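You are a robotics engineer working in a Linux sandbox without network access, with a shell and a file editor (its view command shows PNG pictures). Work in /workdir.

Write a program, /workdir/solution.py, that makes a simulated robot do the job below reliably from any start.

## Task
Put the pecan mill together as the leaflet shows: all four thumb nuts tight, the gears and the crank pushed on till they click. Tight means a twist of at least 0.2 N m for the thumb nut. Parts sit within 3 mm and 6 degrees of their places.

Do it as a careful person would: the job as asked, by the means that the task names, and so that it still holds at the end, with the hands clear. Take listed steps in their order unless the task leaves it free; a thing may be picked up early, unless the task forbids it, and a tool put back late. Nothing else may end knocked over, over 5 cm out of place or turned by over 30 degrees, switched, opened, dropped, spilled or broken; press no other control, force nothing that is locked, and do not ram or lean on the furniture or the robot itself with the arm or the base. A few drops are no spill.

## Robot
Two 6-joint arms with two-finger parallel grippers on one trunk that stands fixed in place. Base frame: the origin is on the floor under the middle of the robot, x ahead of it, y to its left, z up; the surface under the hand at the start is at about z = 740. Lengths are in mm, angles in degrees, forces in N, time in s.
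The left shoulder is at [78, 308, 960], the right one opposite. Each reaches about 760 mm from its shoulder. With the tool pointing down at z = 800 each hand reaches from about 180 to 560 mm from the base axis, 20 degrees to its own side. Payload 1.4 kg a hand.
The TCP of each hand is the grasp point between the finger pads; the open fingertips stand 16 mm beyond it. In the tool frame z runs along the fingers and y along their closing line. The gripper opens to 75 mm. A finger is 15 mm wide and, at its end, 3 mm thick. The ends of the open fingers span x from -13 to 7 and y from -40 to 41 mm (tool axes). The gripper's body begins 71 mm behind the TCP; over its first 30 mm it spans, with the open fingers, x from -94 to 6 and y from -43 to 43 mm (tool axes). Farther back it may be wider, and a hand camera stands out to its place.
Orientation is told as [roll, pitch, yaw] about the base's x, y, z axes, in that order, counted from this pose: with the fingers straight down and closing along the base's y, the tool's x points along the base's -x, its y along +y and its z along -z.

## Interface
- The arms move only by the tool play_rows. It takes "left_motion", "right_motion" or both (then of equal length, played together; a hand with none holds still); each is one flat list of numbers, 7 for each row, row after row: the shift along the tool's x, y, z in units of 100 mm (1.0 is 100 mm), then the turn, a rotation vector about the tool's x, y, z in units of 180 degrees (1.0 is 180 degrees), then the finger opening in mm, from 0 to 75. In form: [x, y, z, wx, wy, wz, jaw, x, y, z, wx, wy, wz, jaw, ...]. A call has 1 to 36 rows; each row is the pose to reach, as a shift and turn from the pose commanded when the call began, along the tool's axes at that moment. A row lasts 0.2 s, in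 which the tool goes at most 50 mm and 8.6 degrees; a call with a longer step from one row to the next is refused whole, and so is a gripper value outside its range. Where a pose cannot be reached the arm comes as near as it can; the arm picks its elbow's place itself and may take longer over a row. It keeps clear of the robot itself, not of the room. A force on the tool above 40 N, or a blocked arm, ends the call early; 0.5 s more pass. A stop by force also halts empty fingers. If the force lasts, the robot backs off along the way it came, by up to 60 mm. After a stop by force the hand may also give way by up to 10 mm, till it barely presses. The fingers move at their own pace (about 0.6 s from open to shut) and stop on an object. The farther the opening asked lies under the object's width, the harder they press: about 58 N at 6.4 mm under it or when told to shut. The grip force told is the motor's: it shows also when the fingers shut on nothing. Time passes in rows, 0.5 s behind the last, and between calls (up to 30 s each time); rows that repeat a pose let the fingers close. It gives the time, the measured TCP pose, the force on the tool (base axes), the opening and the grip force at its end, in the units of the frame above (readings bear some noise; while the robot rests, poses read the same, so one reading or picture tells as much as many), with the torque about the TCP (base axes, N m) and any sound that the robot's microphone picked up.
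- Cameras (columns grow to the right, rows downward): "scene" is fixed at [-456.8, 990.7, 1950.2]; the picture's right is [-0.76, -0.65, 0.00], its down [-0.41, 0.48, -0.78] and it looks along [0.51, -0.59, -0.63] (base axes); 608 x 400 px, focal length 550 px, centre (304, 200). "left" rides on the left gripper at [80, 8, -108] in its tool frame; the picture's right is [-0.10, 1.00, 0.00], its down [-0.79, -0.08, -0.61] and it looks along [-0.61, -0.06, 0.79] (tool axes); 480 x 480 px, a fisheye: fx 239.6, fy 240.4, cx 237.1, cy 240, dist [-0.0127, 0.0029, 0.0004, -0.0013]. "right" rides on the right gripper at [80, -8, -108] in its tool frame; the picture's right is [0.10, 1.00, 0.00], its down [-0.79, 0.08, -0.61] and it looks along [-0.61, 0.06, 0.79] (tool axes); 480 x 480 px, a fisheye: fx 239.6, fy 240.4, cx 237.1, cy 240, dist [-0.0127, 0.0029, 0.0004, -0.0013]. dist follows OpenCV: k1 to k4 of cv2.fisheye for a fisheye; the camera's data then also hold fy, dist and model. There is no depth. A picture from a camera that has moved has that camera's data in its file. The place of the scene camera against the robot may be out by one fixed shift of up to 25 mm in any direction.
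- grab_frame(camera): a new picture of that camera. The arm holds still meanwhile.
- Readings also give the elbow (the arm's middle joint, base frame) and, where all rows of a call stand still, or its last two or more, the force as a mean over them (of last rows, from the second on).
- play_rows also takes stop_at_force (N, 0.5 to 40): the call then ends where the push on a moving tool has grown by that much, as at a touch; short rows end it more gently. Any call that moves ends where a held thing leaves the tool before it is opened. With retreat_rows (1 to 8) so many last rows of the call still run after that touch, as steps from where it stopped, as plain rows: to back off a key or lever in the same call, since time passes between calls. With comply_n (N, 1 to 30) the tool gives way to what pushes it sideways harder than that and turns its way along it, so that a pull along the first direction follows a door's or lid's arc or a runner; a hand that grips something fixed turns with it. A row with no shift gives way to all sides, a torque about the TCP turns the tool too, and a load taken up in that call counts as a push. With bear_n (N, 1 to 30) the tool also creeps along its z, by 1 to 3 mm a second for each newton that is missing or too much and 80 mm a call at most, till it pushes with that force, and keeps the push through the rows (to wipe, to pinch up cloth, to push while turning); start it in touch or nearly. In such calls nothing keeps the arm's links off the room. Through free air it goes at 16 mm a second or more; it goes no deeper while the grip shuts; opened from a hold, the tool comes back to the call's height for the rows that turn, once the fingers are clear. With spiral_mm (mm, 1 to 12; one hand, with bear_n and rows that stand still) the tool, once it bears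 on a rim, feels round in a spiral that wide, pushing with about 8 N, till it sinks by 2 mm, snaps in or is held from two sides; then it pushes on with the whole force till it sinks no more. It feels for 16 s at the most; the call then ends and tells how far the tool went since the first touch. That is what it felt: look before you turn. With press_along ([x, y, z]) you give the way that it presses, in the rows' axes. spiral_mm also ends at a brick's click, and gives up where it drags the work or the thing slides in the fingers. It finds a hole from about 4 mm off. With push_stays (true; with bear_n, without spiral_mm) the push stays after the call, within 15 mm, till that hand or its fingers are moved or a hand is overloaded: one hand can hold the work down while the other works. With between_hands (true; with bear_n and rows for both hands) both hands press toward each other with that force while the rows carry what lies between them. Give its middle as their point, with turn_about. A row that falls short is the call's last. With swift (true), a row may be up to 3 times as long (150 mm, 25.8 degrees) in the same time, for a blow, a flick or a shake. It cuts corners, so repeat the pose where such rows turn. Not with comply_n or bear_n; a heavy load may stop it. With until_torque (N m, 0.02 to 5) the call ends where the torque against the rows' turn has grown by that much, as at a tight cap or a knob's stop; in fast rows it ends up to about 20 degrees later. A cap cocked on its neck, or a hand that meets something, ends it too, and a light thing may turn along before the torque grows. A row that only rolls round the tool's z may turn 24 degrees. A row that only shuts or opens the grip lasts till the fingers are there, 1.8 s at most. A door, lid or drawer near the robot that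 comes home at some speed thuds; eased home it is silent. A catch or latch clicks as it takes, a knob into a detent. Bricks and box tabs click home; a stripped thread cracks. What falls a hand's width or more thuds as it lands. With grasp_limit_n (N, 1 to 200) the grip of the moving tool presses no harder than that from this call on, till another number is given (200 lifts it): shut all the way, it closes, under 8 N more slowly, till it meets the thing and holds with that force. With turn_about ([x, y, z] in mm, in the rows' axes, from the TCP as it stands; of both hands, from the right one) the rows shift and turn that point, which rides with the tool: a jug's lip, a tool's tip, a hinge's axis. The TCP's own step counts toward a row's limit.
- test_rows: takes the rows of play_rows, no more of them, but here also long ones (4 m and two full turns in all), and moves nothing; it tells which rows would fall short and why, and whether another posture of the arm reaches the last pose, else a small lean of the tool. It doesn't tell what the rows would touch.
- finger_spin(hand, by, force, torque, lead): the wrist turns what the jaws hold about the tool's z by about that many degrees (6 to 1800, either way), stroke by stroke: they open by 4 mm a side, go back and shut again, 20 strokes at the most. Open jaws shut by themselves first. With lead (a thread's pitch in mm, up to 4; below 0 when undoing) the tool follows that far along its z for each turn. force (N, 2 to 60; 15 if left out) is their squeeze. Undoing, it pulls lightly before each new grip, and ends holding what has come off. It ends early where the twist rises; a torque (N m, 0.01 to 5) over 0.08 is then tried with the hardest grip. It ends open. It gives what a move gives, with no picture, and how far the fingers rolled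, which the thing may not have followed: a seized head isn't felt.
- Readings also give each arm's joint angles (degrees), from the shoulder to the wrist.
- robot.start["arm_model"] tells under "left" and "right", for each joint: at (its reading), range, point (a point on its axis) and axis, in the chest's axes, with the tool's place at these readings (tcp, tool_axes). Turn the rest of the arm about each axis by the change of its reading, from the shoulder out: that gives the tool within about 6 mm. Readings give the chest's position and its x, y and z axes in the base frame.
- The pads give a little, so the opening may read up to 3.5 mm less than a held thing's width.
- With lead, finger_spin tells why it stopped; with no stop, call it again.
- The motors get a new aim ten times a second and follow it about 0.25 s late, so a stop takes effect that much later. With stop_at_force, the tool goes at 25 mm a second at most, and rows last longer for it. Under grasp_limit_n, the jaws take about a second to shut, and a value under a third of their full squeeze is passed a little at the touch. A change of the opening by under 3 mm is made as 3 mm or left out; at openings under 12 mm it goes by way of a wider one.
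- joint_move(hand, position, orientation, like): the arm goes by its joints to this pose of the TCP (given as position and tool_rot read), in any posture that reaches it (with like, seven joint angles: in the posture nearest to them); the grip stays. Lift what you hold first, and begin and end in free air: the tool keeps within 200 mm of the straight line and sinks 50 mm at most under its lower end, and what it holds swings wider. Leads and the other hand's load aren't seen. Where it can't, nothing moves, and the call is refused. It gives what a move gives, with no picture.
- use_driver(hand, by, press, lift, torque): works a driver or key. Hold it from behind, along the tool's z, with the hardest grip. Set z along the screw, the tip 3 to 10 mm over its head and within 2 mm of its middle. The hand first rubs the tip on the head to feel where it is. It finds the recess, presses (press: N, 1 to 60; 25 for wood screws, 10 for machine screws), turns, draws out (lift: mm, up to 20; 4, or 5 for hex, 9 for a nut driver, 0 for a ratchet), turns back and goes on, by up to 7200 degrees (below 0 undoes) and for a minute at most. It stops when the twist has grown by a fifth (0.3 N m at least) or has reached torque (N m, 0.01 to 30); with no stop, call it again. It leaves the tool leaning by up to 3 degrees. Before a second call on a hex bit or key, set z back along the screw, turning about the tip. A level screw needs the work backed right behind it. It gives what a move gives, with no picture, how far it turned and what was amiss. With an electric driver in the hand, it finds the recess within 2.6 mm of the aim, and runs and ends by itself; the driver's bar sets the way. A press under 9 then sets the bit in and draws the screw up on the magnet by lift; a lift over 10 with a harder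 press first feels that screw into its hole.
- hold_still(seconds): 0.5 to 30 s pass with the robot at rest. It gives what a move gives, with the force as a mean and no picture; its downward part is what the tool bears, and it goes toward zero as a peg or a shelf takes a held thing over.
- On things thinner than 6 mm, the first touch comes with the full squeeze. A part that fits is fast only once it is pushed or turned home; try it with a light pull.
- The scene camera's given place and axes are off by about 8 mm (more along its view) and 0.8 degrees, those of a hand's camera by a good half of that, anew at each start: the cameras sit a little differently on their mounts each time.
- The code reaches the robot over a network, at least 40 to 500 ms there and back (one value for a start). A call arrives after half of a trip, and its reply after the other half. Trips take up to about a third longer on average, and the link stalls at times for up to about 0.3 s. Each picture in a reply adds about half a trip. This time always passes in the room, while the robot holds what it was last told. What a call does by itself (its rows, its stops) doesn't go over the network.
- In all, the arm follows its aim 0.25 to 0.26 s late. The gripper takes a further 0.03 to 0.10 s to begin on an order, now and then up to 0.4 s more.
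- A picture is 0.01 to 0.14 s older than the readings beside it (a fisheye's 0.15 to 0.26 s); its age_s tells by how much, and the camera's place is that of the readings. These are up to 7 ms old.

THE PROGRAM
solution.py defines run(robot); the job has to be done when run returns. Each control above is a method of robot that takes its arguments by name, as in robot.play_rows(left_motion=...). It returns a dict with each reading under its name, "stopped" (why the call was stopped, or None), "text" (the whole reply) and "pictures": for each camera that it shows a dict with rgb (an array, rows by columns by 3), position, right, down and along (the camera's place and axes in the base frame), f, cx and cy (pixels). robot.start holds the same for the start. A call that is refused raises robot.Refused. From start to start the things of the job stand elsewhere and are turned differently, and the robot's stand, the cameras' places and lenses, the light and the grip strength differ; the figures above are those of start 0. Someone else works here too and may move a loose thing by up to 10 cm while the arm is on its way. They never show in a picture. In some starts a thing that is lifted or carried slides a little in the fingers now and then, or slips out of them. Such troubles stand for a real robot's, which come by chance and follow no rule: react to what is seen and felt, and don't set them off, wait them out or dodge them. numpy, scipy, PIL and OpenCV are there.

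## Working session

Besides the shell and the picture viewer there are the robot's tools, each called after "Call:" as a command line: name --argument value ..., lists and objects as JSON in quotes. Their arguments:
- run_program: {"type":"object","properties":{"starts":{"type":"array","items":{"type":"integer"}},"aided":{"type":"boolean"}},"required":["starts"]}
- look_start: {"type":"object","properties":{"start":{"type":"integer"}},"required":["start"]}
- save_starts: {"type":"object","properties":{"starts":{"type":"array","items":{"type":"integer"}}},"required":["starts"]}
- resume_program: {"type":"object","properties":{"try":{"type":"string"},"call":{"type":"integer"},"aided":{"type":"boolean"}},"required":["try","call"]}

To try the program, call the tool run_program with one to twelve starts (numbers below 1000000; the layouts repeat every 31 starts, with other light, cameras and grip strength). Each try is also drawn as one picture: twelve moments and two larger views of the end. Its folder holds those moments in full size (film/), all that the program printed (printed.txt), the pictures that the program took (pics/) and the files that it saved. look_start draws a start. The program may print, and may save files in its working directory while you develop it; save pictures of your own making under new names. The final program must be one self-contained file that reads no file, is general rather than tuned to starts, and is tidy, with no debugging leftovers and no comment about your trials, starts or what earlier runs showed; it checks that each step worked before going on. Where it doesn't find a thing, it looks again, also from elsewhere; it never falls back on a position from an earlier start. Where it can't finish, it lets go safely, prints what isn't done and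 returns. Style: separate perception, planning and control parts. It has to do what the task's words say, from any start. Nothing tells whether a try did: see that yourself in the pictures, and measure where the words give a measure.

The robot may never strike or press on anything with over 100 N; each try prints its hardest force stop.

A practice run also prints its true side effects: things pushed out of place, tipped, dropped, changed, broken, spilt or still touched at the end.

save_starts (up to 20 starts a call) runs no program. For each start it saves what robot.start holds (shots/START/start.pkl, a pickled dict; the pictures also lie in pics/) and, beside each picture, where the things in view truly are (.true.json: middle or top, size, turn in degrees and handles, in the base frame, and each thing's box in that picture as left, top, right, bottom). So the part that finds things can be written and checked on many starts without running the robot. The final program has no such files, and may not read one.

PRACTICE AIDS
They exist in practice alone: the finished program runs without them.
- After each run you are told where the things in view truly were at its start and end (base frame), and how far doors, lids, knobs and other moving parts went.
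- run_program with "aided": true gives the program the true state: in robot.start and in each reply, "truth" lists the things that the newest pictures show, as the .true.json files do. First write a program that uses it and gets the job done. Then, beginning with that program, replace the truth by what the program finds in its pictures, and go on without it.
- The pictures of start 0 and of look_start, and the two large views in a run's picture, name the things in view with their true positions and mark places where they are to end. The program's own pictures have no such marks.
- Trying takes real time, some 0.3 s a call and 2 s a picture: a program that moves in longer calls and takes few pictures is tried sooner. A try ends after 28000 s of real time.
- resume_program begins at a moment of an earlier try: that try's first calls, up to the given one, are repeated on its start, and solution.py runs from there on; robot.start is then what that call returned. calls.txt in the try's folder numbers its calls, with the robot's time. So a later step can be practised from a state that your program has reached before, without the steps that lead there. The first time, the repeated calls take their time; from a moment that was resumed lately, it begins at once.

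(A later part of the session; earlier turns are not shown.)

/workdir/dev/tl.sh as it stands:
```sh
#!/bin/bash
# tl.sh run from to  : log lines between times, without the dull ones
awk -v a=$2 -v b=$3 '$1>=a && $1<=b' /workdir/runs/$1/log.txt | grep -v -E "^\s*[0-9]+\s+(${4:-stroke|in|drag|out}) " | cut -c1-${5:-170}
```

```bash
cd /workdir && cat src/43_finder.py src/44_sights.py
```

```text
# ---------------------------------------------------------------- perception: finding parts

PAINTS = ("grey", "silver", "black", "white", "blue", "brass", "brown", "wooden")
LAYERS = np.array([4.0, 13.0, 22.0, 31.0, 42.0])
CELL = 4.0


def ramp(value, zero, one):
    return np.clip((value - zero) / (one - zero), 0, 1)


def paint_maps(view, window=np.s_[:, :]):
    """For each pixel and each of the paints, how well they agree: from 0 to 255."""
    light, red, blue = cv2.split(view.tint(window))
    rgb = np.float32(view.rgb[window]) + 8
    bluish = np.maximum(ramp(blue, 0.4, 0.55), ramp(rgb[..., 2] / rgb[..., 0], 1.1, 1.3) * ramp(red, -0.15, -0.25))
    grey = ramp(blue, 0.05, 0.15) * ramp(blue, 0.55, 0.42) * ramp(red, -0.01, -0.08)
    black = np.maximum(grey * ramp(light, 0.0, -0.35), ramp(light, -0.7, -1.1) * ramp(blue, -0.3, -0.1) * ramp(red, 0.25, 0.1))
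    white = ramp(blue, 0.02, 0.11) * (1 - bluish) * ramp(red, 0.01, -0.05) * ramp(light, -0.7, -0.25)
    brown = ramp(red + 0.55 * blue, 0.02, 0.06) * ramp(light, -0.05, -0.2) * ramp(red, 0.35, 0.25) * ramp(blue, -0.2, -0.08)
    wooden = ramp(abs(light), 0.12, 0.35) * ramp(blue, 0.13, 0.06) * ramp(blue, -0.6, -0.4) * ramp(red, 0.4, 0.3)
    return np.uint8(255 * np.dstack([grey, grey, black, white, bluish, ramp(blue, -0.3, -0.55), brown, wooden]))


def sight_lines(view, screens, rim=0):
    """The pixels that are taken neither by the hand nor by the screens (shapes with their places on the bench)."""
    mask, there = np.zeros_like(view.open_sight, np.uint8), inv(view.camera)
    for shape, place in screens:
        mask |= silhouette(view, shape, there @ place)
    return view.open_sight & (cv2.dilate(mask, np.ones((2 * rim + 1,) * 2)) == 0)


@lru_cache(maxsize=None)
def stencils(kind, rest):
    """For each turn of a lying part, weights on the cells round it: for its paints inside it, against them beside it."""
    place, period = (kind.rests + kind.tumbles)[rest]
    half = int(np.hypot(*apply(place, kind.shape.corners)[:, :2].T).max() / CELL) + 5
    grid = np.stack(np.meshgrid(*[CELL * np.arange(-half, half + 1)] * 2, LAYERS, indexing="ij"), axis=-1)
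    coats = {paint: Shape([Piece(p.corners) for p in kind.shape.pieces if p.paint == paint])
             for paint in {p.paint for p in kind.shape.pieces} - {None}}
    found = {}
    for yaw in np.arange(0, max(period, 1), 15 if half < 22 else 10):
        points = apply(inv(spin(Z, yaw) @ place), grid.reshape(-1, 3))
        found[yaw] = []
        for paint, coat in coats.items():
            depth = coat.depth(points).reshape(grid.shape[:-1])
            inside = ramp(depth, 1.5, -1.5)
            beside = (depth.min(axis=2, keepdims=True) > 7) & (depth < 15) & inside.any(axis=(0, 1))
            weights = (inside / inside.sum() - beside / beside.sum()) / len(coats)
            found[yaw] += [(PAINTS.index(paint), layer, np.float32(weights[..., layer]))
                           for layer in range(len(LAYERS)) if weights[..., layer].any()]
    return found


Guess = namedtuple("Guess", "score kind place usual")


class PaintVotes:
    """For cells above a stretch of the bench, the share of the pictures that show each paint there."""

    def __init__(self, views, screens, low=(100, -720), high=(900, 720)):
        self.grid = bench_grid(CELL, TABLE + LAYERS, low, high).astype(np.float32)
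        votes, seen = np.zeros(self.grid.shape[:-1] + (len(PAINTS),), np.float32), np.float32(0.02)
        for view in views:
            points = apply(np.float32(inv(view.camera)), self.grid)
            pixels = view.project(points)
            weight = view.sample(pixels, np.uint8(sight_lines(view, screens)))
            weight *= (250 / np.linalg.norm(points, axis=-1)) ** 4
            votes += weight[..., None] * view.sample(pixels, paint_maps(view))
            seen = seen + weight
        self.shares = np.ascontiguousarray((votes / (255 * seen[..., None])).transpose(3, 2, 0, 1))

    def guesses(self, kind, count, fallen):
        """The likeliest spots for a kind of part; for each the ways that it may lie there, the best first."""
        rests = kind.rests + kind.tumbles * fallen
        ways = [(rest, yaw) for rest in range(len(rests)) for yaw in stencils(kind, rest)]
        scores = np.array([sum(cv2.filter2D(self.shares[paint, layer], -1, weights)
                               for paint, layer, weights in stencils(kind, rest)[yaw]) for rest, yaw in ways])
        best = scores.max(axis=0)
        peaks = np.argwhere((best >= cv2.dilate(best, np.ones((9, 9)))) & (best > 0.1))
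        for i, j in peaks[np.argsort(-best[tuple(peaks.T)])[:count]]:
            near = np.s_[max(i - 4, 0):i + 5, max(j - 4, 0):j + 5]
            spots = self.grid[near][:, :, 0, :2].reshape(-1, 2)
            guesses = [Guess(score[near].max(), kind, flat_pose(*spots[score[near].argmax()], yaw, TABLE) @ rests[rest].place, rest == 0)
                       for (rest, yaw), score in zip(ways, scores)]
            yield sorted((g for g in guesses if g.score > 0.6 * best[i, j]), key=lambda g: -g.score)


def screens_for(view, things):
    there = inv(view.camera)
    return [view.hand] + [(shape, there @ place, 1.0) for shape, place in things]


def near_things(things, spot, reach=170):
    return [(shape, place) for shape, place in things if np.linalg.norm(apply(place, shape.centre) - spot) < shape.radius + reach]


def best_views(views, shape, place, things, count):
    """The pictures that show a thing the largest and least hidden."""
    points = apply(place, shape.centre + 0.6 * (shape.corners[::len(shape.corners) // 8] - shape.centre))
    rated = []
    for view in views:
        camera = view.camera
        clear = view.sample(view.project(apply(inv(camera), points)), np.uint8(view.open_sight))[:] > 0
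        for screen, at in things:
            clear &= ~screen.hides(apply(inv(at), points), apply(inv(at), camera[:3, 3]), 3.0)
        rated.append(clear.mean() ** 2 / np.linalg.norm(camera[:3, 3] - points.mean(axis=0)))
    return [views[k] for k in np.argsort(rated)[::-1][:count] if rated[k] > 1 / 900]


def paint_match(view, shape, place, screens):
    """By how much more a shape's paints show within its outline than round it."""
    whole = silhouette(view, shape, place)
    window = cv2.dilate(whole, np.ones((13, 13)))
    x, y, w, h = cv2.boundingRect(window)
    crop, sight = np.s_[y:y + h, x:x + w], view.open_sight.copy()
    for screen, at, _ in screens[1:]:
        sight &= (silhouette(view, screen, at) == 0) | (at[2, 3] > place[2, 3])
    around = (window > cv2.dilate(whole, np.ones((5, 5))))[crop] & sight[crop]
    if not around.any():
        return 0.0
    maps, matches = paint_maps(view, crop) / 255, []
    for paint in {p.paint for p in shape.pieces} - {None}:
        within = (silhouette(view, shape, place, [p for p in shape.pieces if p.paint == paint]) & sight)[crop] > 0
        if within.any():
            shown = maps[..., PAINTS.index(paint)]
            matches.append(shown[within].mean() - shown[around].mean())
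    return np.mean(matches or [0.0])


Find = namedtuple("Find", "score kind place sightings likeness", defaults=((), 0.0))


def measure(kind, start, views, screens, calibration):
    """Fits a lying part in several pictures at once, and rates how well it matches them: above 1 is a match."""
    shape, place = kind.shape, start
    doubts = [calibration.doubt(view, start) for view in views]
    for reach, sideways, yaw in ((9, 6, 6), (4, 1.5, 1.5)):
        loose = bench_doubt(place, sideways, min(sideways, kind.lift), yaw)
        fits = [search_shape(view, shape, inv(view.camera) @ place, doubt + loose, hidden, reach)
                for view, doubt, hidden in zip(views, doubts, screens)]
        measures = [(view.camera @ fit.place, (fit_noise(fit) + doubt) / (fit.score + 0.01) ** 2)
                    for view, fit, doubt in zip(views, fits, doubts)]
        place = merge(start, bench_doubt(start, 20, kind.lift, 20, 0.02), measures)
        if np.mean(sorted(fit.score for fit in fits)[-3:]) < 0.55 * kind.pass_mark:
            return Find(0.0, kind, start)
    matches = np.array(sorted((fit.score, paint_match(view, shape, fit.place, hidden)) for view, fit, hidden in zip(views, fits, screens)))
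    score = matches[-3:].mean(axis=0) @ (1, 0.3) / kind.pass_mark
    return Find(score, kind, place, list(zip(views, fits)), matches.mean(axis=0).sum() if kind.small else score)


def examine(guesses, views, things, calibration):
    """Tries the ways that a part may lie at a spot against the edges in the best pictures."""
    kind, spot = guesses[0].kind, guesses[0].place
    things = near_things(things, spot[:3, 3])
    views = best_views(views, kind.shape, spot, things, 5)
    if len(views) < 2:
        return Find(0.0, kind, spot)
    screens = [screens_for(view, things) for view in views]

    def promise(guess):
        return 0.5 * guess.score + 0.05 * guess.usual + np.mean([
            likely_shifts(view, kind.shape, inv(view.camera) @ guess.place, hidden, 9, 1)[0][1]
            for view, hidden in zip(views[:3], screens)])

    rivals, finds = sorted(guesses[:60 if kind.small else 24], key=promise, reverse=True) if len(guesses) > 1 else guesses, []
    while rivals and len(finds) < (7 if kind.small else 3) and (not finds or finds[0][0].score > 0):
        finds.append((measure(kind, rivals[0].place, views, screens, calibration), rivals[0]))
        rivals = [g for g in rivals if gap(g.place, finds[-1][1].place @ kind.turns)[1].min() > 40]
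    likest = max(finds, key=lambda tried: tried[0].likeness * (1 + (0.02 if kind.small else 0.04) * tried[1].usual))[0]
    return likest._replace(score=max(find.score for find, _ in finds))


def overlaps(kind, place, things):
    core = apply(place, kind.shape.centre + 0.7 * (kind.balls[:, :3] - kind.shape.centre))
    return any(np.mean(shape.depth(apply(inv(at), core)) < 7) > 0.3 for shape, at in near_things(things, place[:3, 3], 60))


def find_parts(kind, count, fallen, votes, views, things, calibration):
    """Up to so many matches or near matches for a kind of part, apart from the things that are known."""
    finds = []
    for guesses in votes.guesses(kind, 8 + 4 * count, fallen):
        taken = things + [(kind.shape, find.place) for find in finds if find.score > 1.08]
        if len(taken) == len(things) + count:
            break
        if not overlaps(kind, guesses[0].place, taken):
            finds.append(examine(guesses, views, taken, calibration))
    chosen = []
    for find in sorted(finds, key=lambda find: -find.score):
        if find.score > 0.75 and not overlaps(kind, find.place, things + [(kind.shape, other.place) for other in chosen]):
            chosen.append(find)
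    return chosen[:count]


def bare_share(views, screens):
    """For each cell of the bench, the share of the pictures that show nothing there but wood or the screens."""
    grid = bench_grid(CELL)[:, :, 0]
    votes = seen = 0.1
    for view in views:
        light, red, blue = cv2.split(view.tint(np.s_[:, :]))
        rough = cv2.morphologyEx(light, cv2.MORPH_GRADIENT, np.ones((3, 3)))
        bare = ramp(rough, 0.22, 0.12) * ramp(abs(blue + 0.05), 0.2, 0.13) * ramp(abs(red + 0.5 * blue), 0.07, 0.04)
        points = apply(inv(view.camera), grid)
        pixels = view.project(points)
        weight = view.sample(pixels, np.uint8(sight_lines(view, screens, 5))) * np.minimum(1, 330 / np.linalg.norm(points, axis=-1)) ** 4
        votes, seen = votes + weight * view.sample(pixels, cv2.erode(bare, np.ones((3, 3)))), seen + weight
    return votes / seen
# ---------------------------------------------------------------- perception: taking stock, and close looks

def take_stock(views, wanted, bench, calibration, around=None, reach=220):
    """Looks for so many parts of each kind, all over the bench or round a spot.

    Returns the finds, and the spots at which something nearly matched.
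    """
    things = [thing for thing in bench.things() if thing[0] is not CRADLE or not set(ROLLERS) & set(wanted)] + [(CHEST, np.eye(4))]
    window = () if around is None else (around[:2] - reach, around[:2] + reach)
    votes, found, doubtful = PaintVotes(views, [things[0], things[-1]], *window), [], []
    for kind, count in wanted.items():
        finds = find_parts(kind, count, kind in bench.handled, votes, views, things, calibration)
        sure = [find for find in finds if find.score > 1]
        found, things = found + sure, things + [(kind.shape, find.place) for find in sure]
        doubtful += [find.place[:3, 3] for find in finds if find.score <= 1]
    return found, doubtful


def settle(finds, calibration):
    """Calibrates the arms on found parts as well, and gives the places that follow."""
    marks = [Landmark(find.place, find.kind.lift) for find in finds]
    for mark, find in zip(marks, finds):
        for view, fit in find.sightings:
            if fit.score > 0.45:
                calibration.add(view, mark, fit)
    calibration.solve(3)
    return [mark.place for mark in marks]


def least_seen(views, bench, count, around=None):
    """The free spots within reach, or round a spot, that the pictures show the worst."""
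    grid, things = bench_grid(CELL, TABLE + 10)[:, :, 0], bench.things() + [(CHEST, np.eye(4))]
    seen = 0.0
    for view in views:
        points = apply(inv(view.camera), grid)
        seen = seen + view.sample(view.project(points), np.uint8(sight_lines(view, things))) / np.linalg.norm(points, axis=-1) ** 4
    near = np.min([np.linalg.norm(CELLS - arm_base(side)[:2], axis=-1) for side in SIGNS], axis=0) < 750
    near &= around is None or np.linalg.norm(CELLS - around[:2], axis=-1) < 170
    taken = np.any([footprint(thing) for thing in things[:-1]], axis=0)
    free = near & (distance_transform_edt(~bench.top) < 120 / CELL) & (distance_transform_edt(~taken) > 12 / CELL)
    seen = np.where(free & (bench.clutter[0][0].depth(grid.reshape(-1, 3) + 40 * Z).reshape(free.shape) > 0), seen, np.inf)
    for _ in range(count):
        spot = grid[np.unravel_index(seen.argmin(), seen.shape)]
        seen = np.where(np.linalg.norm(grid - spot, axis=-1) < 130, np.inf, seen)
        yield spot


def sight_part(view, kind, place, things, doubt):
    """Where a part is, near a place, by one picture from close by; and how well it matches: above 1 is a match."""
    screens = screens_for(view, near_things(things, place[:3, 3]))
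    fit = search_shape(view, kind.shape, inv(view.camera) @ place, doubt, screens, 24)
    score = (fit.score + 0.3 * paint_match(view, kind.shape, fit.place, screens)) / kind.pass_mark
    note(view, f"{kind.name} {score:.2f} {fit.count}", (kind.shape, fit.place, screens))  #D
    return merge(place, doubt, [(view.camera @ fit.place, fit_noise(fit))]), score


def sight_held(view, kind, tool, doubt, usual):
    """The hand's pose in the axes of the part that it holds, its match, and whether the part has slid in the fingers.

    The doubt says how far the given pose may be out along the camera's line of sight, and in its lean.
    """
    def doubts(across, along, lean):
        carry = adjoint(tool @ spin(Y, -36))
        return carry @ spread(across, 0.5, along, 1.5, lean, 1.5) @ carry.T

    guess, screens = inv(tool @ view.arm.mount), [view.hand]
    reaches, doubt = ((4, 3, 2), 0.25) if kind.small else ((10, 6, 3, 2), min(doubt, 1))
    best = kept = fit_shape(view, kind.shape, guess, doubts(2, 1.4 * doubt, 3 * doubt), screens, reaches)
    for angle in (0, 12, -12, 24, -24, 36, -36)[:1 if kind.small else 7] if kept.score < 0.85 * usual else ():
        turned = inv(view.arm.mount) @ spin(Y, angle) @ inv(tool)
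        slid = search_shape(view, kind.shape, turned, doubts(6, 0.5, 1) if kind.small else doubts(6, 6, 6), screens, 20)
        step = pose_step(view.arm.mount @ kept.place @ inv(view.arm.mount @ slid.place))
        if abs(step[1]) < 3 and np.linalg.norm(step[[0, 2, 4]]) > 3:
            best = max(best, slid._replace(score=slid.score - 0.08 - abs(angle) / 600), key=lambda fit: fit.score)
    return inv(view.arm.mount @ best.place), best.score, best is not kept


def sight_grip(view, kind, grip, tool, fingers, things):
    """The pose of another hand, which stands at a tool pose, in the axes of the part that it holds; and its match."""
    doubt = adjoint(grip) @ (spread(4, 2, 4, 1, 1, 1) if kind.small else spread(5, 1, 5, 1.5, 5, 1.5)) @ adjoint(grip).T
    seen, match = max((sight_part(view, kind, tool @ spin(Y, angle) @ inv(grip), things + [(fingers, tool)], doubt)
                       for angle in (0, 7, -7, 14, -14)[:1 if kind.small else 5]), key=lambda sight: sight[1])
    return inv(seen) @ tool, match


FRAME_WITH_HOPPER = Shape(frame_pieces() + [piece.moved(shift(z=TOP)) for piece in hopper_pieces()], 4.0)


def sight_mill(view, bench, calibration, held=(), sideways=3.0, yaw=1.0):
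    """Where the mill stands by one picture from close by, and how well it matches."""
    shape = FRAME_WITH_HOPPER if HOPPER_SEAT in bench.seated else FRAME
    screens = screens_for(view, near_things(bench.things(HOPPER_SEAT)[1:], bench.mill[:3, 3]) + list(held))
    guess, doubt = inv(view.camera) @ bench.mill, calibration.doubt(view, bench.mill) + bench_doubt(bench.mill, sideways, 0.5, yaw)
    fit = fit_shape(view, shape, guess, doubt, screens, (8, 5, 3, 2, 2))
    for angle in (0, -4 * yaw, 4 * yaw):
        if fit.score < 0.55:
            start = likely_shifts(view, shape, guess @ spin(Z, angle), screens, 36, 1)[0][0]
            fit = max(fit, fit_shape(view, shape, guess, 4 * doubt, screens, (10, 6, 3, 2, 2), start), key=lambda f: f.score)
    note(view, f"mill {fit.score:.2f} {fit.count}", (shape, fit.place, screens), *[(s, inv(view.camera) @ p, [view.hand]) for s, p in held])  #D
    return view.camera @ fit.place, fit.score
```

```bash
cd /workdir && dev/tl.sh 041_start139 724 1000 "stroke" 200 | head -60; cat dev/pick.py; ls runs/041_start139 | head -30; cat v/tumb.txt
```

```text
  724 search 0 18 [[catch box [359.0 134.0 740.0] 1.15]] doubtful []
  724 take catch box [359.0 134.0 740.0] -1 cost 0.7 jaw 17.2 z [0.2 0.4 -0.9]
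  741   see catch box 1.06 [3.6 1.5 -0.9 0.3 0.1 0.2]
  744   see catch box 0.84 [0.5 -3.2 1.0 -0.6 -0.4 -1.5]
  754   missed [-27.1 -0.6 -10.9 0.5 -5.1 -0.7]
  758 TROUBLE the fingers have missed the catch box @put_in>fetch>take>seize
  759 take catch box [356.0 137.0 741.0] -1 cost 1.3 jaw 17.2 z [0.1 0.2 -1.0]
  762   see catch box 0.54 [5.9 -2.4 -0.4 0.0 -0.2 -0.4]
  762 TROUBLE the catch box is not where it was @put_in>fetch>take>close_in
  796 search 0 3 [[catch box [343.0 118.0 740.0] 1.02]] doubtful []
  796 take catch box [343.0 118.0 740.0] -1 cost 0.8 jaw 17.2 z [0.3 0.4 -0.9]
  814   see catch box 1.06 [4.7 -1.9 0.4 -0.2 0.1 0.2]
  816   see catch box 0.48 [4.4 -3.4 1.2 -0.7 -0.4 0.4]
  816 TROUBLE the catch box is not where it was @put_in>fetch>take>close_in
  818   route lacks 17 3 True
  852 search 0 3 [[catch box [347.0 128.0 740.0] 1.08]] doubtful []
  852 take catch box [347.0 128.0 740.0] -1 cost 0.7 jaw 17.2 z [0.3 0.4 -0.9]
  869   see catch box 1.09 [4.2 -2.3 0.2 -0.1 0.1 0.5]
  871   see catch box 0.5 [2.3 -3.9 -0.0 0.0 -0.2 -0.1]
  871 TROUBLE the catch box is not where it was @put_in>fetch>take>close_in
  873   route lacks 16 4 True
  907 search 0 3 [[catch box [350.0 135.0 740.0] 1.06]] doubtful []
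  907 take catch box [350.0 135.0 740.0] -1 cost 0.8 jaw 17.2 z [0.3 0.4 -0.9]
  927   see catch box 1.09 [4.9 -0.3 0.2 -0.2 0.1 0.5]
  929   see catch box 0.43 [3.5 -3.2 0.8 -0.6 -0.1 0.1]
  929 TROUBLE the catch box is not where it was @put_in>fetch>take>close_in
  975 search 0 3 [[catch box [352.0 142.0 740.0] 1.07]] doubtful []
  975 take catch box [352.0 142.0 740.0] -1 cost 0.9 jaw 17.2 z [0.3 0.4 -0.9]
  995   see catch box 1.05 [5.3 -0.4 -0.0 -0.1 0.1 0.4]
  997   see catch box 0.47 [3.2 -4.4 0.1 0.0 -0.2 0.1]
  997 TROUBLE the catch box is not where it was @put_in>fetch>take>close_in
import sys,glob,re,cv2,numpy as np
# pick.py out cols crop(x0,y0,x1,y1|-) scale run:time[:k] ...
out,cols,crop,sc=sys.argv[1],int(sys.argv[2]),sys.argv[3],float(sys.argv[4]); ims=[]
for a in sys.argv[5:]:
    r,t,*k=a.split(':'); fs=sorted(glob.glob(f'/workdir/runs/{r}/n*.jpg')); d=[abs(int(re.search(r'n(\d+)_',f.split('/')[-1]).group(1))-int(t)) for f in fs]
    c=[f for f,x in zip(fs,d) if x==min(d)]; im=cv2.imread(c[int(k[0]) if k else -1]); head=im[:34,:480].copy()
    if crop!='-': x0,y0,x1,y1=map(int,crop.split(',')); im=im[y0:y1,x0:x1].copy(); w=min(480,im.shape[1]); im[:34,:w]=head[:,:w]
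    ims.append(cv2.resize(im,None,fx=sc,fy=sc,interpolation=cv2.INTER_AREA))
while len(ims)%cols: ims.append(ims[0]*0)
cv2.imwrite(out,np.vstack([np.hstack(ims[i:i+cols]) for i in range(0,len(ims),cols)]),[1,85])
calls.txt
film
film.png
log.txt
n0411_000.jpg
n0414_001.jpg
n0453_002.jpg
n0455_003.jpg
n0513_004.jpg
n0515_005.jpg
n0546_006.jpg
n0549_007.jpg
n0571_008.jpg
n0574_009.jpg
n0595_010.jpg
n0631_011.jpg
n0741_012.jpg
n0744_013.jpg
n0762_014.jpg
n0814_015.jpg
n0816_016.jpg
n0869_017.jpg
n0871_018.jpg
n0927_019.jpg
n0929_020.jpg
n0995_021.jpg
n0997_022.jpg
n1059_023.jpg
n1062_024.jpg
n1075_025.jpg
```

```bash
cd /workdir && python3 dev/pick.py v/a.jpg 2 - 0.75 041_start139:741 041_start139:744 041_start139:814 041_start139:816 041_start139:927 041_start139:929; grep -n "catch\|box" runs/041_start139/printed.txt | head; head -c 1500 runs/041_start139/log.txt
```

```text
1:FAILED putting the catch box in the catch box is not where it was
2:FAILED sliding the catch box home the fingers have missed the catch box
    0 STEP 0 finding the parts calls 0 cpu 2
  130 stock [566.9 39.5] -89 lacking [thumb nut catch box] [[1.8 -0.4 -1.4 2.1 2.6 -1.5 0.2 1.2 1.6 -0.7 -1.1 0.2 -0.0 0.1] [-1.7 -0.6 -1.2 4.9 -0.3 2.7 0.4 1.6 1.7 0.7 -0.3 -0.1 -0.2 -0.1]]
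  201 search 0 33 [[thumb nut [672.0 -1.0 740.0] 1.1]] doubtful [412.0 723.0 740.0]
  249 search 1 42 [] doubtful [416.0 723.0 740.0]
  295 search 2 51 [] doubtful [459.0 669.0 740.0]
  330   STOP right at [-0.8 67.4 34.3 66.8 39.5 -94.0] rows [3.3 37.1 88.4 18.7 47.7 -42.9] [-1.2 67.9 30.9 67.9 38.9 -94.6] [stops so far: 1 stopped in row 10 (right hand): the arm was blocked; the commanded pose is now the measured one]
  374 search 3 60 [] doubtful [419.0 717.0 740.0]
  374 STEP 1 standing the frame within reach calls 132 cpu 73
  374 shove [420.0 -75.0] 15 21 [thumb nut blue bearing brass gear black gear hopper finger guard thumb nut]
  374 take blue bearing [456.0 166.0 742.0] 1 cost 0.9 jaw 24 z [0.0 -0.6 -0.8]
  411   see blue bearing 1.53 [-1.8 -3.4 0.5 0.3 0.2 -0.3]
  414   see blue bearing 1.36 [-0.2 0.4 -0.6 -0.0 0.1 0.2]
  423   shut [0.0 -0.4 0.6 -0.3 0.1 -0.3] w 9.1
  425   held 0.8  [0.3 -0.4 2.0 -0.5 0.2 0.7] w 9.1
  425 lay blue bearing [472.0 204.0 740.0]
  433   held 0.87  [0.8 0.2 0.1 -0.0 0.2 -0.1] w 9.1
  438   down [0.2 -0.7 1.4 -0.4 -0.4 -0.2]
  443 take brass gear [313.0 -113.0 740.0] -1 cost 1.2 jaw 34 z [0.0 0.0 -1.0]
  453   see brass gear 1.06 [-0.6 3.3 0.0 -0.0 -0.1 0.2]
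  455   see brass gear 1.08 [0.5 1.8 0.1 -0.1 0
```

View /workdir/v/a.jpg

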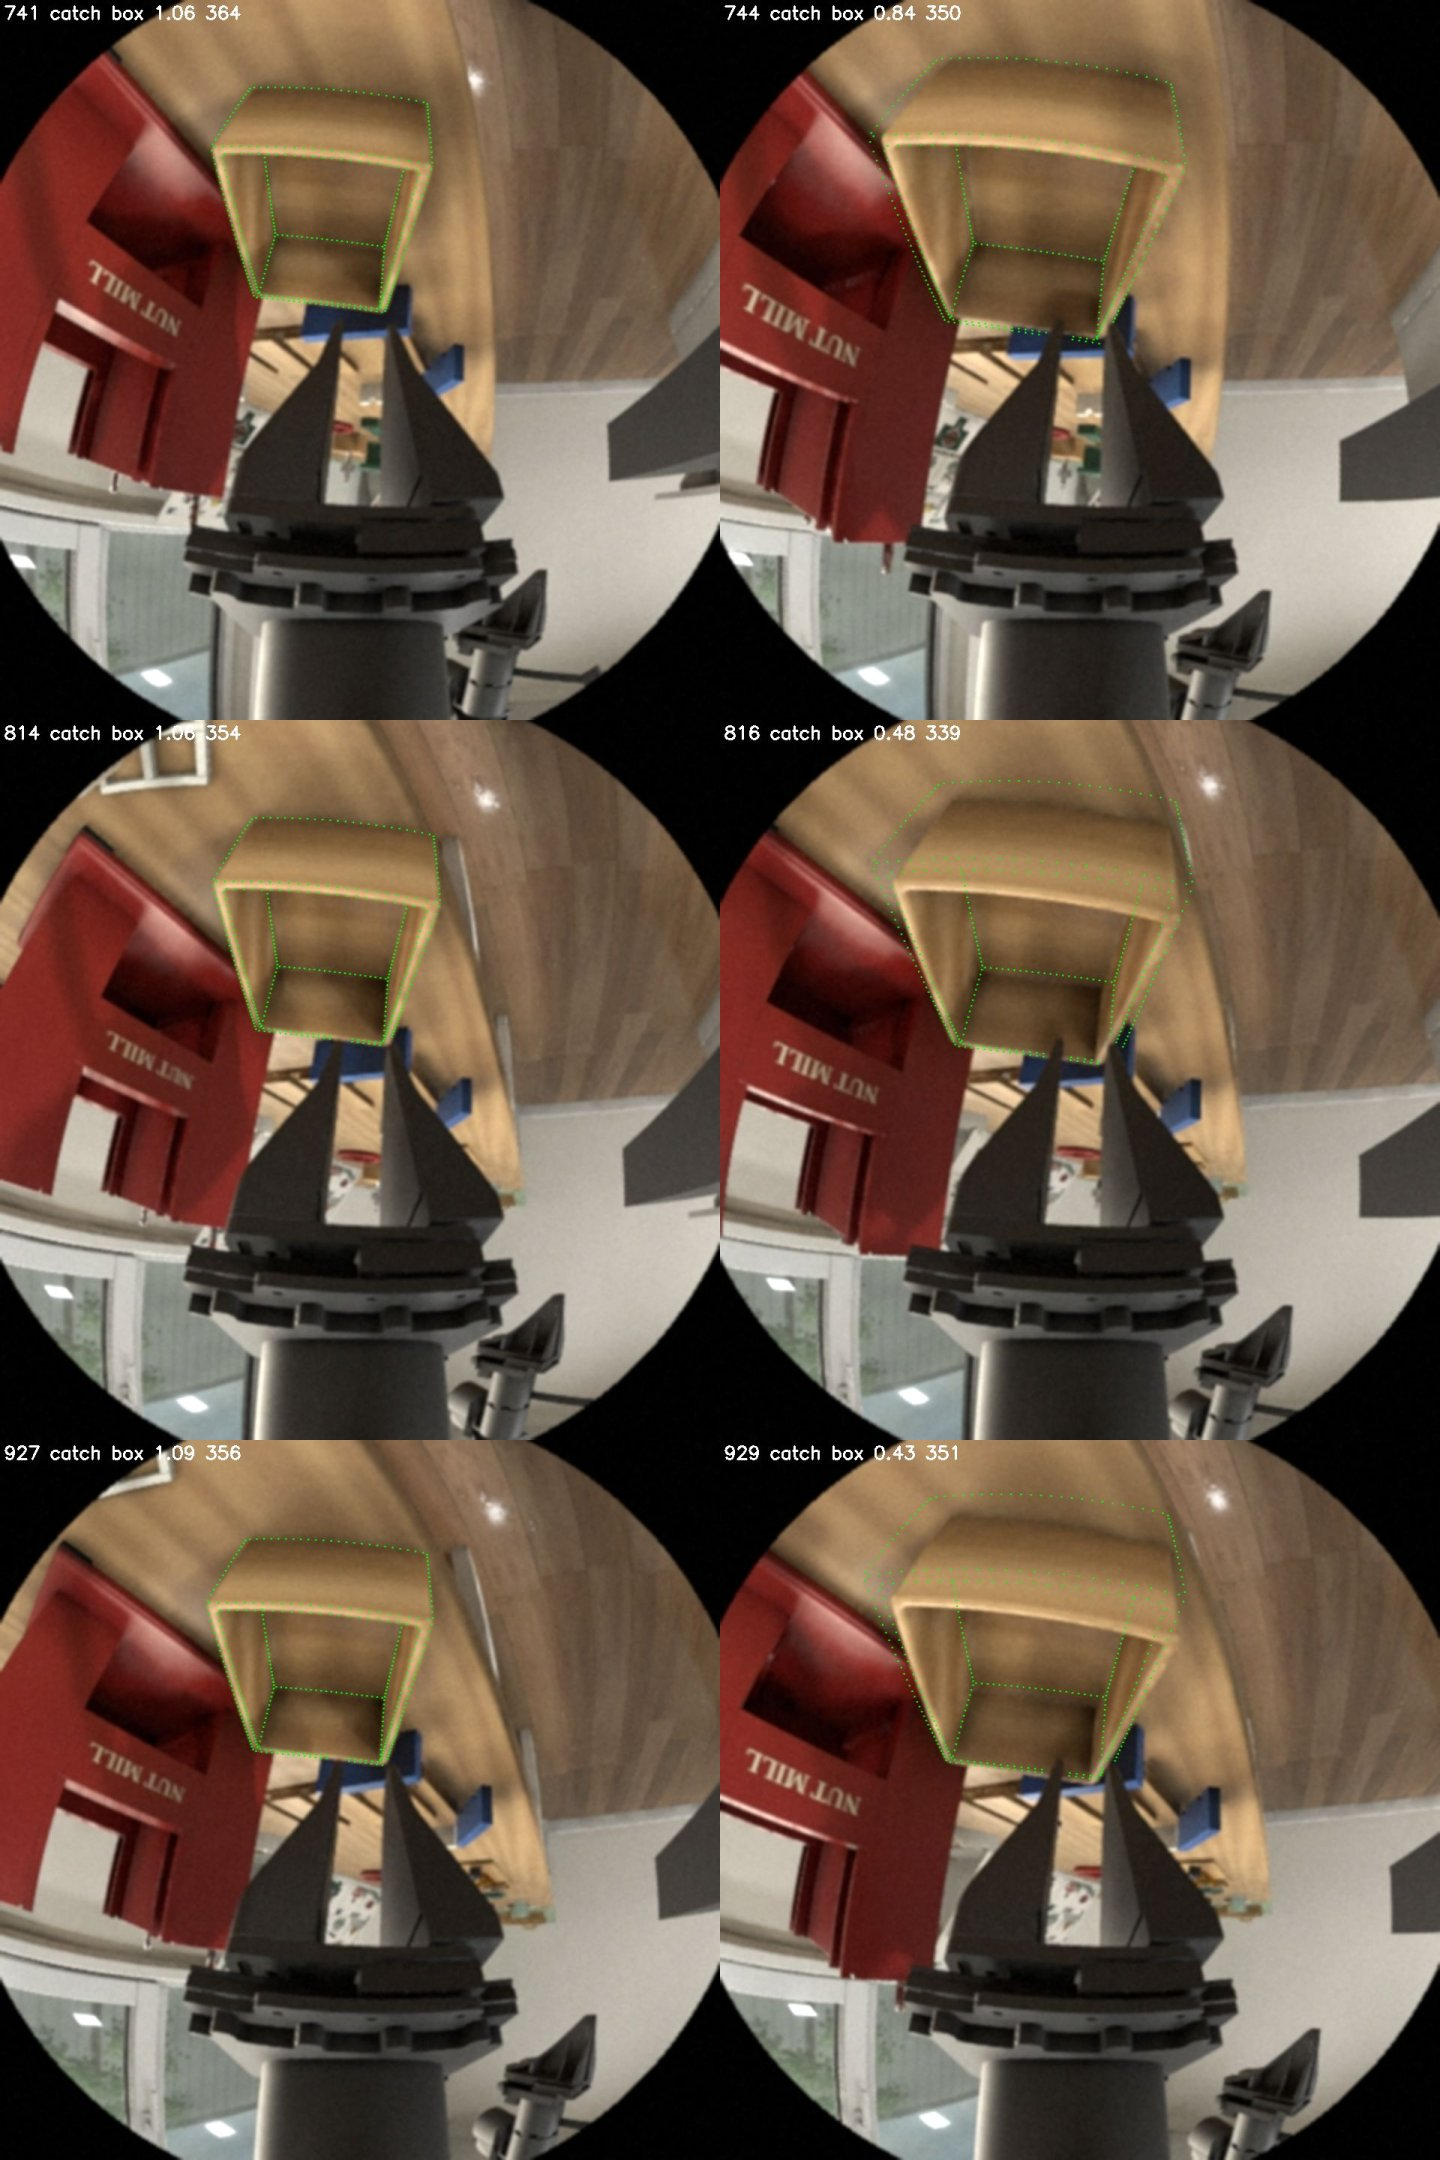

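```bash
cd /workdir && for n in 136 139 142; do echo "=== $n"; grep -E "TROUBLE|FAILED|UNSEEN|search|stock|shove|rake|take thumb" runs/041_start$n/log.txt | awk '$1>1300 || /stock/' | cut -c1-200 | head -50; done; cat v/tumb.txt
```

```text
=== 136
  136 stock [536.9 149.0] -163 lacking [] [[1.2 -0.7 -1.3 -3.3 0.1 -0.2 0.4 0.9 1.9 -0.3 -0.8 0.0 -0.3 0.0] [-2.2 -0.7 -1.8 0.3 -2.1 -0.2 0.5 1.9 0.9 0.3 -1.1 0.1 -0.3 -0.0]]
 1324 TROUBLE the silver roller is not where it was @put_in>fetch>take>close_in
 1335 search 0 3 [[silver roller [662.0 309.0 767.0] 1.35]] doubtful []
 1493 TROUBLE the blue bearing lies a little elsewhere @put_in>fetch>take>close_in
 1657 take thumb nut [371.0 -8.0 740.0] 1 cost 2.2 jaw 40 z [0.6 -0.2 -0.8]
 1937 take thumb nut [418.0 -27.0 740.0] -1 cost 2.4 jaw 40 z [0.8 0.0 -0.6]
 2235 TROUBLE the thumb nut does not come tight @screw_down
 2278 take thumb nut [652.0 3.0 740.0] -1 cost 2.1 jaw 40 z [0.7 0.4 -0.6]
 2383 TROUBLE the thumb nut sits askew in the right hand @put_in>insert>take_aim>check_hold
 2432 search 0 3 [[thumb nut [654.0 5.0 743.0] 1.04]] doubtful []
 2432 TROUBLE no hand can bring the thumb nut to its place @put_in>fetch>make_way
 2451 shove [480.0 75.0] -105 5 []
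 2494 shove [486.0 85.0] -105 2 []
 2494 rake thumb nut [650.0 4.0 743.0] -1 0.7 [-0.0 -75.0 0.0] z [0.5 0.8 -0.4]
 2542   raked [-5.2 -82.2 -21.5]
 2583 search 0 3 [[thumb nut [657.0 6.0 757.0] 1.06]] doubtful []
 2583 take thumb nut [654.0 5.0 740.0] -1 cost 4.5 jaw 40 z [0.4 0.7 -0.6]
 2788 search 0 3 [[thumb nut [555.0 332.0 753.0] 1.0]] doubtful []
 2788 TROUBLE the thumb nut has not stayed in its place @put_in>confirm
 2792 take thumb nut [550.0 334.0 753.0] 1 cost 2.2 jaw 40 z [0.5 -0.5 -0.8]
 3063 take thumb nut [451.0 307.0 757.0] 1 cost 3.5 jaw 40 z [0.1 0.2 -1.0]
 3469 TROUBLE the black gear sits askew in the left hand @put_in>insert>take_aim>check_hold
 3557 search 0 3 [[black gear [489.0 -113.0 740.0] 1.3]] doubtful []
 3589 TROUBLE the black gear sits askew in the left hand @put_in>fetch>take>check_hold
 3671 search 0 3 [[black gear [496.0 -120.0 740.0] 1.24]] doubtful []
 3895 TROUBLE the left arm stopped: out of reach @put_in>fetch>take>feel_down>glide>follow>play
 3931 TROUBLE the brass gear sits askew in the left hand @put_in>fetch>take>check_hold
 4020 search 0 3 [[brass gear [311.0 257.0 760.0] 1.29]] doubtful []
 4064 TROUBLE the fingers have missed the brass gear @put_in>fetch>take>seize
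 4094 TROUBLE the fingers have missed the brass gear @put_in>fetch>take>seize
 4126 TROUBLE the fingers have missed the brass gear @put_in>fetch>take>seize
 4156 TROUBLE the fingers have missed the brass gear @put_in>fetch>take>seize
 4185 TROUBLE the fingers have missed the brass gear @put_in>fetch>take>seize
 4216 TROUBLE the fingers have missed the brass gear @put_in>fetch>take>seize
 4246 TROUBLE the fingers have missed the brass gear @put_in>fetch>take>seize
 4280 TROUBLE the fingers have missed the brass gear @put_in>fetch>take>seize
 4280 FAILED putting the brass gear in the fingers have missed the brass gear
 4313 TROUBLE the fingers have missed the crank @put_in>fetch>take>seize
 4506 TROUBLE the crank does not click @put_in>press_home
 4572 search 0 3 [[crank [375.0 -125.0 740.0] 1.22]] doubtful []
 4708 TROUBLE the crank does not click @put_in>press_home
 4766 search 0 3 [[crank [372.0 -130.0 740.0] 1.19]] doubtful []
=== 139
  130 stock [566.9 39.5] -89 lacking [thumb nut catch box] [[1.8 -0.4 -1.4 2.1 2.6 -1.5 0.2 1.2 1.6 -0.7 -1.1 0.2 -0.0 0.1] [-1.7 -0.6 -1.2 4.9 -0.3 2.7 0.4 1.6 1.7 0.7 -0.3 -0.1 -0.2 -0.1]]
 1336 TROUBLE the left arm is too short @put_in>fetch>take>glide>follow>straining
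 1882 TROUBLE the fingers have missed the hopper @put_in>fetch>take>seize
 1890 TROUBLE the hopper lies a little elsewhere @put_in>fetch>take>close_in
 1914 TROUBLE the fingers have missed the hopper @put_in>fetch>take>seize
 1922 TROUBLE the hopper lies a little elsewhere @put_in>fetch>take>close_in
 1946 TROUBLE the fingers have missed the hopper @put_in>fetch>take>seize
 1951 TROUBLE the hopper lies a little elsewhere @put_in>fetch>take>close_in
 2025 take thumb nut [498.0 -109.0 740.0] 1 cost 2.4 jaw 40 z [0.6 -0.2 -0.8]
 2325 take thumb nut [325.0 -328.0 740.0] -1 cost 2.5 jaw 40 z [0.3 0.5 -0.8]
 2336 TROUBLE the thumb nut is not where it was @put_in>fetch>take>close_in
 2370 search 0 3 [] doubtful []
 2426 search 1 9 [] doubtful []
 2527 search 2 27 [] doubtful [748.0 676.0 753.0]
 2566 search 3 36 [] doubtful [745.0 549.0 753.0]
 2566 take thumb nut [672.0 -1.0 740.0] -1 cost 2.9 jaw 40 z [0.7 0.4 -0.6]
 2750 search 0 3 [] doubtful [740.0 -3.0 753.0]
 2816 search 1 12 [[thumb nut [740.0 -5.0 753.0] 1.03]] doubtful []
 2904 search 2 30 [] doubtful [734.0 553.0 753.0]
 2950 search 3 39 [] doubtful [746.0 545.0 753.0]
 2950 UNSEEN thumb nut
 3039 TROUBLE the thumb nut is not where it was @screw_down
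 3054 search 0 3 [] doubtful []
 3091 search 1 9 [] doubtful []
 3176 search 2 27 [] doubtful [741.0 567.0 753.0]
 3199 search 3 33 [] doubtful [506.0 605.0 743.0]
 3199 take thumb nut [708.0 -51.0 740.0] -1 cost 5.0 jaw 40 z [0.7 0.3 -0.6]
 3223 TROUBLE the right arm stopped: stopped in row 8 (right hand): the arm was blocked (hand on something outside); the commanded pose is now the measured one @screw_down>put_in>fetch>take>feel_down>
 3225 take thumb nut [706.0 -53.0 740.0] -1 cost 7.8 jaw 40 z [0.7 0.3 -0.6]
 3227 TROUBLE the thumb nut is not where it was @screw_down>put_in>fetch>take>close_in
 3261 search 0 3 [[thumb nut [706.0 -54.0 740.0] 1.04]] doubtful []
 3297 search 1 9 [] doubtful []
 3390 search 2 27 [] doubtful [508.0 605.0 743.0]
 3444 search 3 36 [] doubtful []
 3444 take thumb nut [708.0 -55.0 740.0] -1 cost 4.3 jaw 40 z [0.7 0.2 -0.6]
 3466 TROUBLE the right arm stopped: stopped in row 9 (right hand): the force on the tool passed its limit at 45 N (the readings are from after the stop); the commanded pose is now the measured one @s
 3467 take thumb nut [709.0 -53.0 741.0] -1 cost 5.2 jaw 47.2 z [0.7 0.2 -0.6]
 3473 TROUBLE the right arm stopped: stopped in row 6 (right hand): the arm was blocked; the commanded pose is now the measured one @screw_down>put_in>fetch>take>close_in>go>retrace>travel>follow>play
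 3475 take thumb nut [709.0 -53.0 741.0] -1 cost 5.2 jaw 47.2 z [0.7 0.2 -0.6]
 3480 TROUBLE the right arm is too short @screw_down>put_in>fetch>take>feel_down>arrive>glide>follow>straining
 3482 rake thumb nut [740.0 -5.0 753.0] -1 0.9 [-45.0 0.0 0.0] z [0.9 0.0 -0.4]
 3505 TROUBLE the right arm stopped: stopped in row 36 (right hand): the arm was blocked; the commanded pose is now the measured one @screw_down>put_in>fetch>make_way>rake_in>close_in>go>travel>follow
 3508 rake thumb nut [740.0 -5.0 753.0] -1 0.9 [-45.0 0.0 0.0] z [0.9 0.0 -0.4]
 3525 TROUBLE the right arm stopped: out of reach @screw_down>put_in>fetch>make_way>rake_in>close_in>go>retrace>travel>follow>play
 3528 rake thumb nut [740.0 -5.0 753.0] -1 0.9 [-45.0 0.0 0.0] z [0.9 0.0 -0.4]
 3542 TROUBLE the right arm stopped: out of reach @screw_down>put_in>fetch>make_way>rake_in>close_in>go>travel>follow>play
 3544 rake thumb nut [740.0 -5.0 753.0] -1 0.9 [-45.0 0.0 0.0] z [0.9 0.0 -0.4]
 3565 TROUBLE the right arm stopped: stopped in row 35 (right hand): the arm was blocked; the commanded pose is now the measured one @screw_down>put_in>fetch>make_way>rake_in>close_in>go>travel>follow
 3565 FAILED tightening the thumb nut the right arm stopped: stopped in row 35 (right hand): the arm was blocked; the commanded pose is now the measured one
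=== 142
  174 stock [436.2 129.1] -86 lacking [] [[-2.6 -0.1 -1.0 3.6 -1.4 -1.9 0.3 1.4 0.8 0.5 -1.2 0.1 -0.0 -0.0] [2.1 -0.1 -1.2 -1.6 0.4 -1.4 0.3 0.9 2.3 0.4 -1.9 -0.1 -0.4 -0.1]]
 1453 take thumb nut [227.0 -12.0 743.0] -1 cost 2.1 jaw 40 z [-0.3 0.5 -0.8]
 1791 take thumb nut [268.0 51.0 740.0] 1 cost 2.2 jaw 40 z [-0.2 -0.6 -0.8]
 2109 take thumb nut [584.0 -259.0 740.0] -1 cost 2.3 jaw 40 z [0.6 0.0 -0.8]
 2478 TROUBLE the black gear sits askew in the right hand @put_in>fetch>take>check_hold
 2589 search 0 3 [[black gear [380.0 -223.0 740.0] 1.25]] doubtful []
 2621 TROUBLE the black gear sits askew in the right hand @put_in>fetch>take>check_hold
 2728 search 0 3 [[black gear [379.0 -216.0 740.0] 1.26]] doubtful []
 2766 TROUBLE the black gear sits askew in the right hand @put_in>fetch>take>check_hold
 2870 search 0 3 [[black gear [387.0 -226.0 740.0] 1.28]] doubtful []
```

```bash
cd /workdir && python3 dev/pick.py v/a.jpg 3 280,300,680,700 1.1 041_start142:2478 041_start142:2621 041_start142:2766 041_start141:3292 041_start141:3394 041_start136:3589 041_start137:3107 041_start136:3469 041_start136:3931; dev/tl.sh 041_start142 2440 2960 "stroke" 160; cat v/tumb.txt
```

```text
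 2445 STEP 19 putting the black gear in calls 830 cpu 83
 2445 take black gear [381.0 -233.0 740.0] -1 cost 2.5 jaw 34 z [0.0 0.5 -0.9]
 2456   see black gear 1.04 [0.7 2.0 -0.1 0.0 0.1 0.8]
 2459   see black gear 1.15 [0.8 -0.3 -0.1 0.1 0.1 1.5]
 2464   touch 2.0 3.0 [0.0 3.5] [0.1 -0.0 -1.0]
 2476   shut [0.5 0.2 -0.6 -0.4 -0.2 0.3] w 18.3
 2478   held 0.38 SLID [-3.1 0.0 -4.9 -0.0 0.4 -0.4] w 18.3
 2478 TROUBLE the black gear sits askew in the right hand @put_in>fetch>take>check_hold
 2478 put back black gear
 2589   inspect 5 [[[379.9 -223.2 740.0] [0.0 0.0 10.0] 1.25] [[380.5 -223.1 740.0] [0.0 0.0 10.0] 1.25]] [[[377.0 -233.0 750.0] -114.0 0]]
 2589 search 0 3 [[black gear [380.0 -223.0 740.0] 1.25]] doubtful []
 2589 take black gear [381.0 -223.0 740.0] -1 cost 2.6 jaw 34 z [0.0 0.5 -0.9]
 2594   see black gear 1.07 [1.0 -0.4 -0.1 -0.0 0.1 -1.3]
 2597   see black gear 1.12 [0.8 1.8 -0.1 0.0 0.1 1.0]
 2608   touch 2.0 2.9 [0.8 2.6] [0.1 0.0 -1.0]
 2619   shut [0.1 -3.9 1.0 0.8 -0.2 0.3] w 18.3
 2621   held 0.43 SLID [-2.1 0.1 -4.3 0.7 0.7 1.0] w 18.3
 2621 TROUBLE the black gear sits askew in the right hand @put_in>fetch>take>check_hold
 2621 put back black gear
 2728   inspect 5 [[[379.2 -215.8 740.0] [0.0 0.0 10.0] 1.26] [[380.4 -215.2 740.0] [0.0 0.0 10.0] 1.27]] [[[377.0 -225.0 750.0] -116.0 0]]
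 2728 search 0 3 [[black gear [379.0 -216.0 740.0] 1.26]] doubtful []
 2728 take black gear [380.0 -215.0 740.0] -1 cost 2.7 jaw 34 z [0.1 0.5 -0.9]
 2740   see black gear 1.04 [2.0 -0.9 -0.1 -0.0 0.1 0.4]
 2743   see black gear 1.08 [0.5 1.8 -0.1 0.0 0.1 1.6]
 2752   touch 2.0 3.1 [1.1 2.5] [0.1 -0.0 -1.0]
 2763   shut [-0.0 -1.6 -0.8 0.1 -0.1 -0.3] w 18.3
 2766   held 0.39 SLID [-4.3 0.0 -4.9 -0.2 1.0 -0.1] w 18.3
 2766 TROUBLE the black gear sits askew in the right hand @put_in>fetch>take>check_hold
 2766 put back black gear
 2870   inspect 5 [[[387.0 -226.0 740.0] [0.0 0.0 10.0] 1.28] [[387.3 -225.4 740.0] [0.0 0.0 10.0] 1.28]] [[[384.0 -236.0 750.0] 98.0 0]]
 2870 search 0 3 [[black gear [387.0 -226.0 740.0] 1.28]] doubtful []
 2870 take black gear [387.0 -225.0 740.0] -1 cost 2.7 jaw 34 z [0.1 0.5 -0.9]
 2883   see black gear 1.07 [2.4 -1.0 -0.1 -0.0 0.1 1.0]
 2885   see black gear 1.13 [0.5 1.7 -0.1 0.1 0.1 1.5]
 2890   touch 2.0 2.7 [0.8 2.2] [0.1 -0.0 -1.0]
 2896   shut [-0.3 -0.9 1.4 0.3 0.0 0.2] w 18.3
 2898   held 0.39 SLID [-3.4 0.1 -4.8 0.5 1.0 0.5] w 18.3
 2898 insert black gear right z [0.9 0.4 -0.4]
 2912   held 0.48  [-0.0 -0.3 -0.9 -0.2 0.7 -0.6] w 18.3
 2912   mill right 0.63 [-1.6 -2.1 0.1 -0.3 0.3 0.4]
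 2919   aside 0.6 0.66 1.39 [-0.5 -0.4 2.3 1.5 -2.1 0.9]
 2930   held 0.48  [-0.1 0.9 -1.3 0.2 2.0 1.8] w 18.3
 2930   mill right 0.65 [0.4 -0.3 -0.0 -0.5 0.2 0.2]
 2933   mouth [-20.5 -90.7 114.0] [TRUE [[-18.0 -89.7 114.0] -173 87 [828.0 880.0]]]
 2935   in 14.7 15.8 [-0.6 -1.2 -0.0]
 2936   in 7.8 9.0 [-0.9 0.8 0.0]
 2938   in 1.0 1.5 [-1.1 0.6 -0.0]
 2939   in -3 -1.8 [-1.1 -0.5 -0.0]
 2941   braces 13 short -1.0 
 2946   mill left 0.6 [2.5 0.1 -0.4 -0.5 -0.3 -0.1]
 2956   press 8 True [0.7 -2.1 0.9] [-7.8 0.7 -0.5] [-3.0 -0.2 -3.1] 
 2958   press 12 True [2.3 -2.5 1.8] [-10.5 -0.9 -1.0] [-3.0 -0.2 -2.9] 
```

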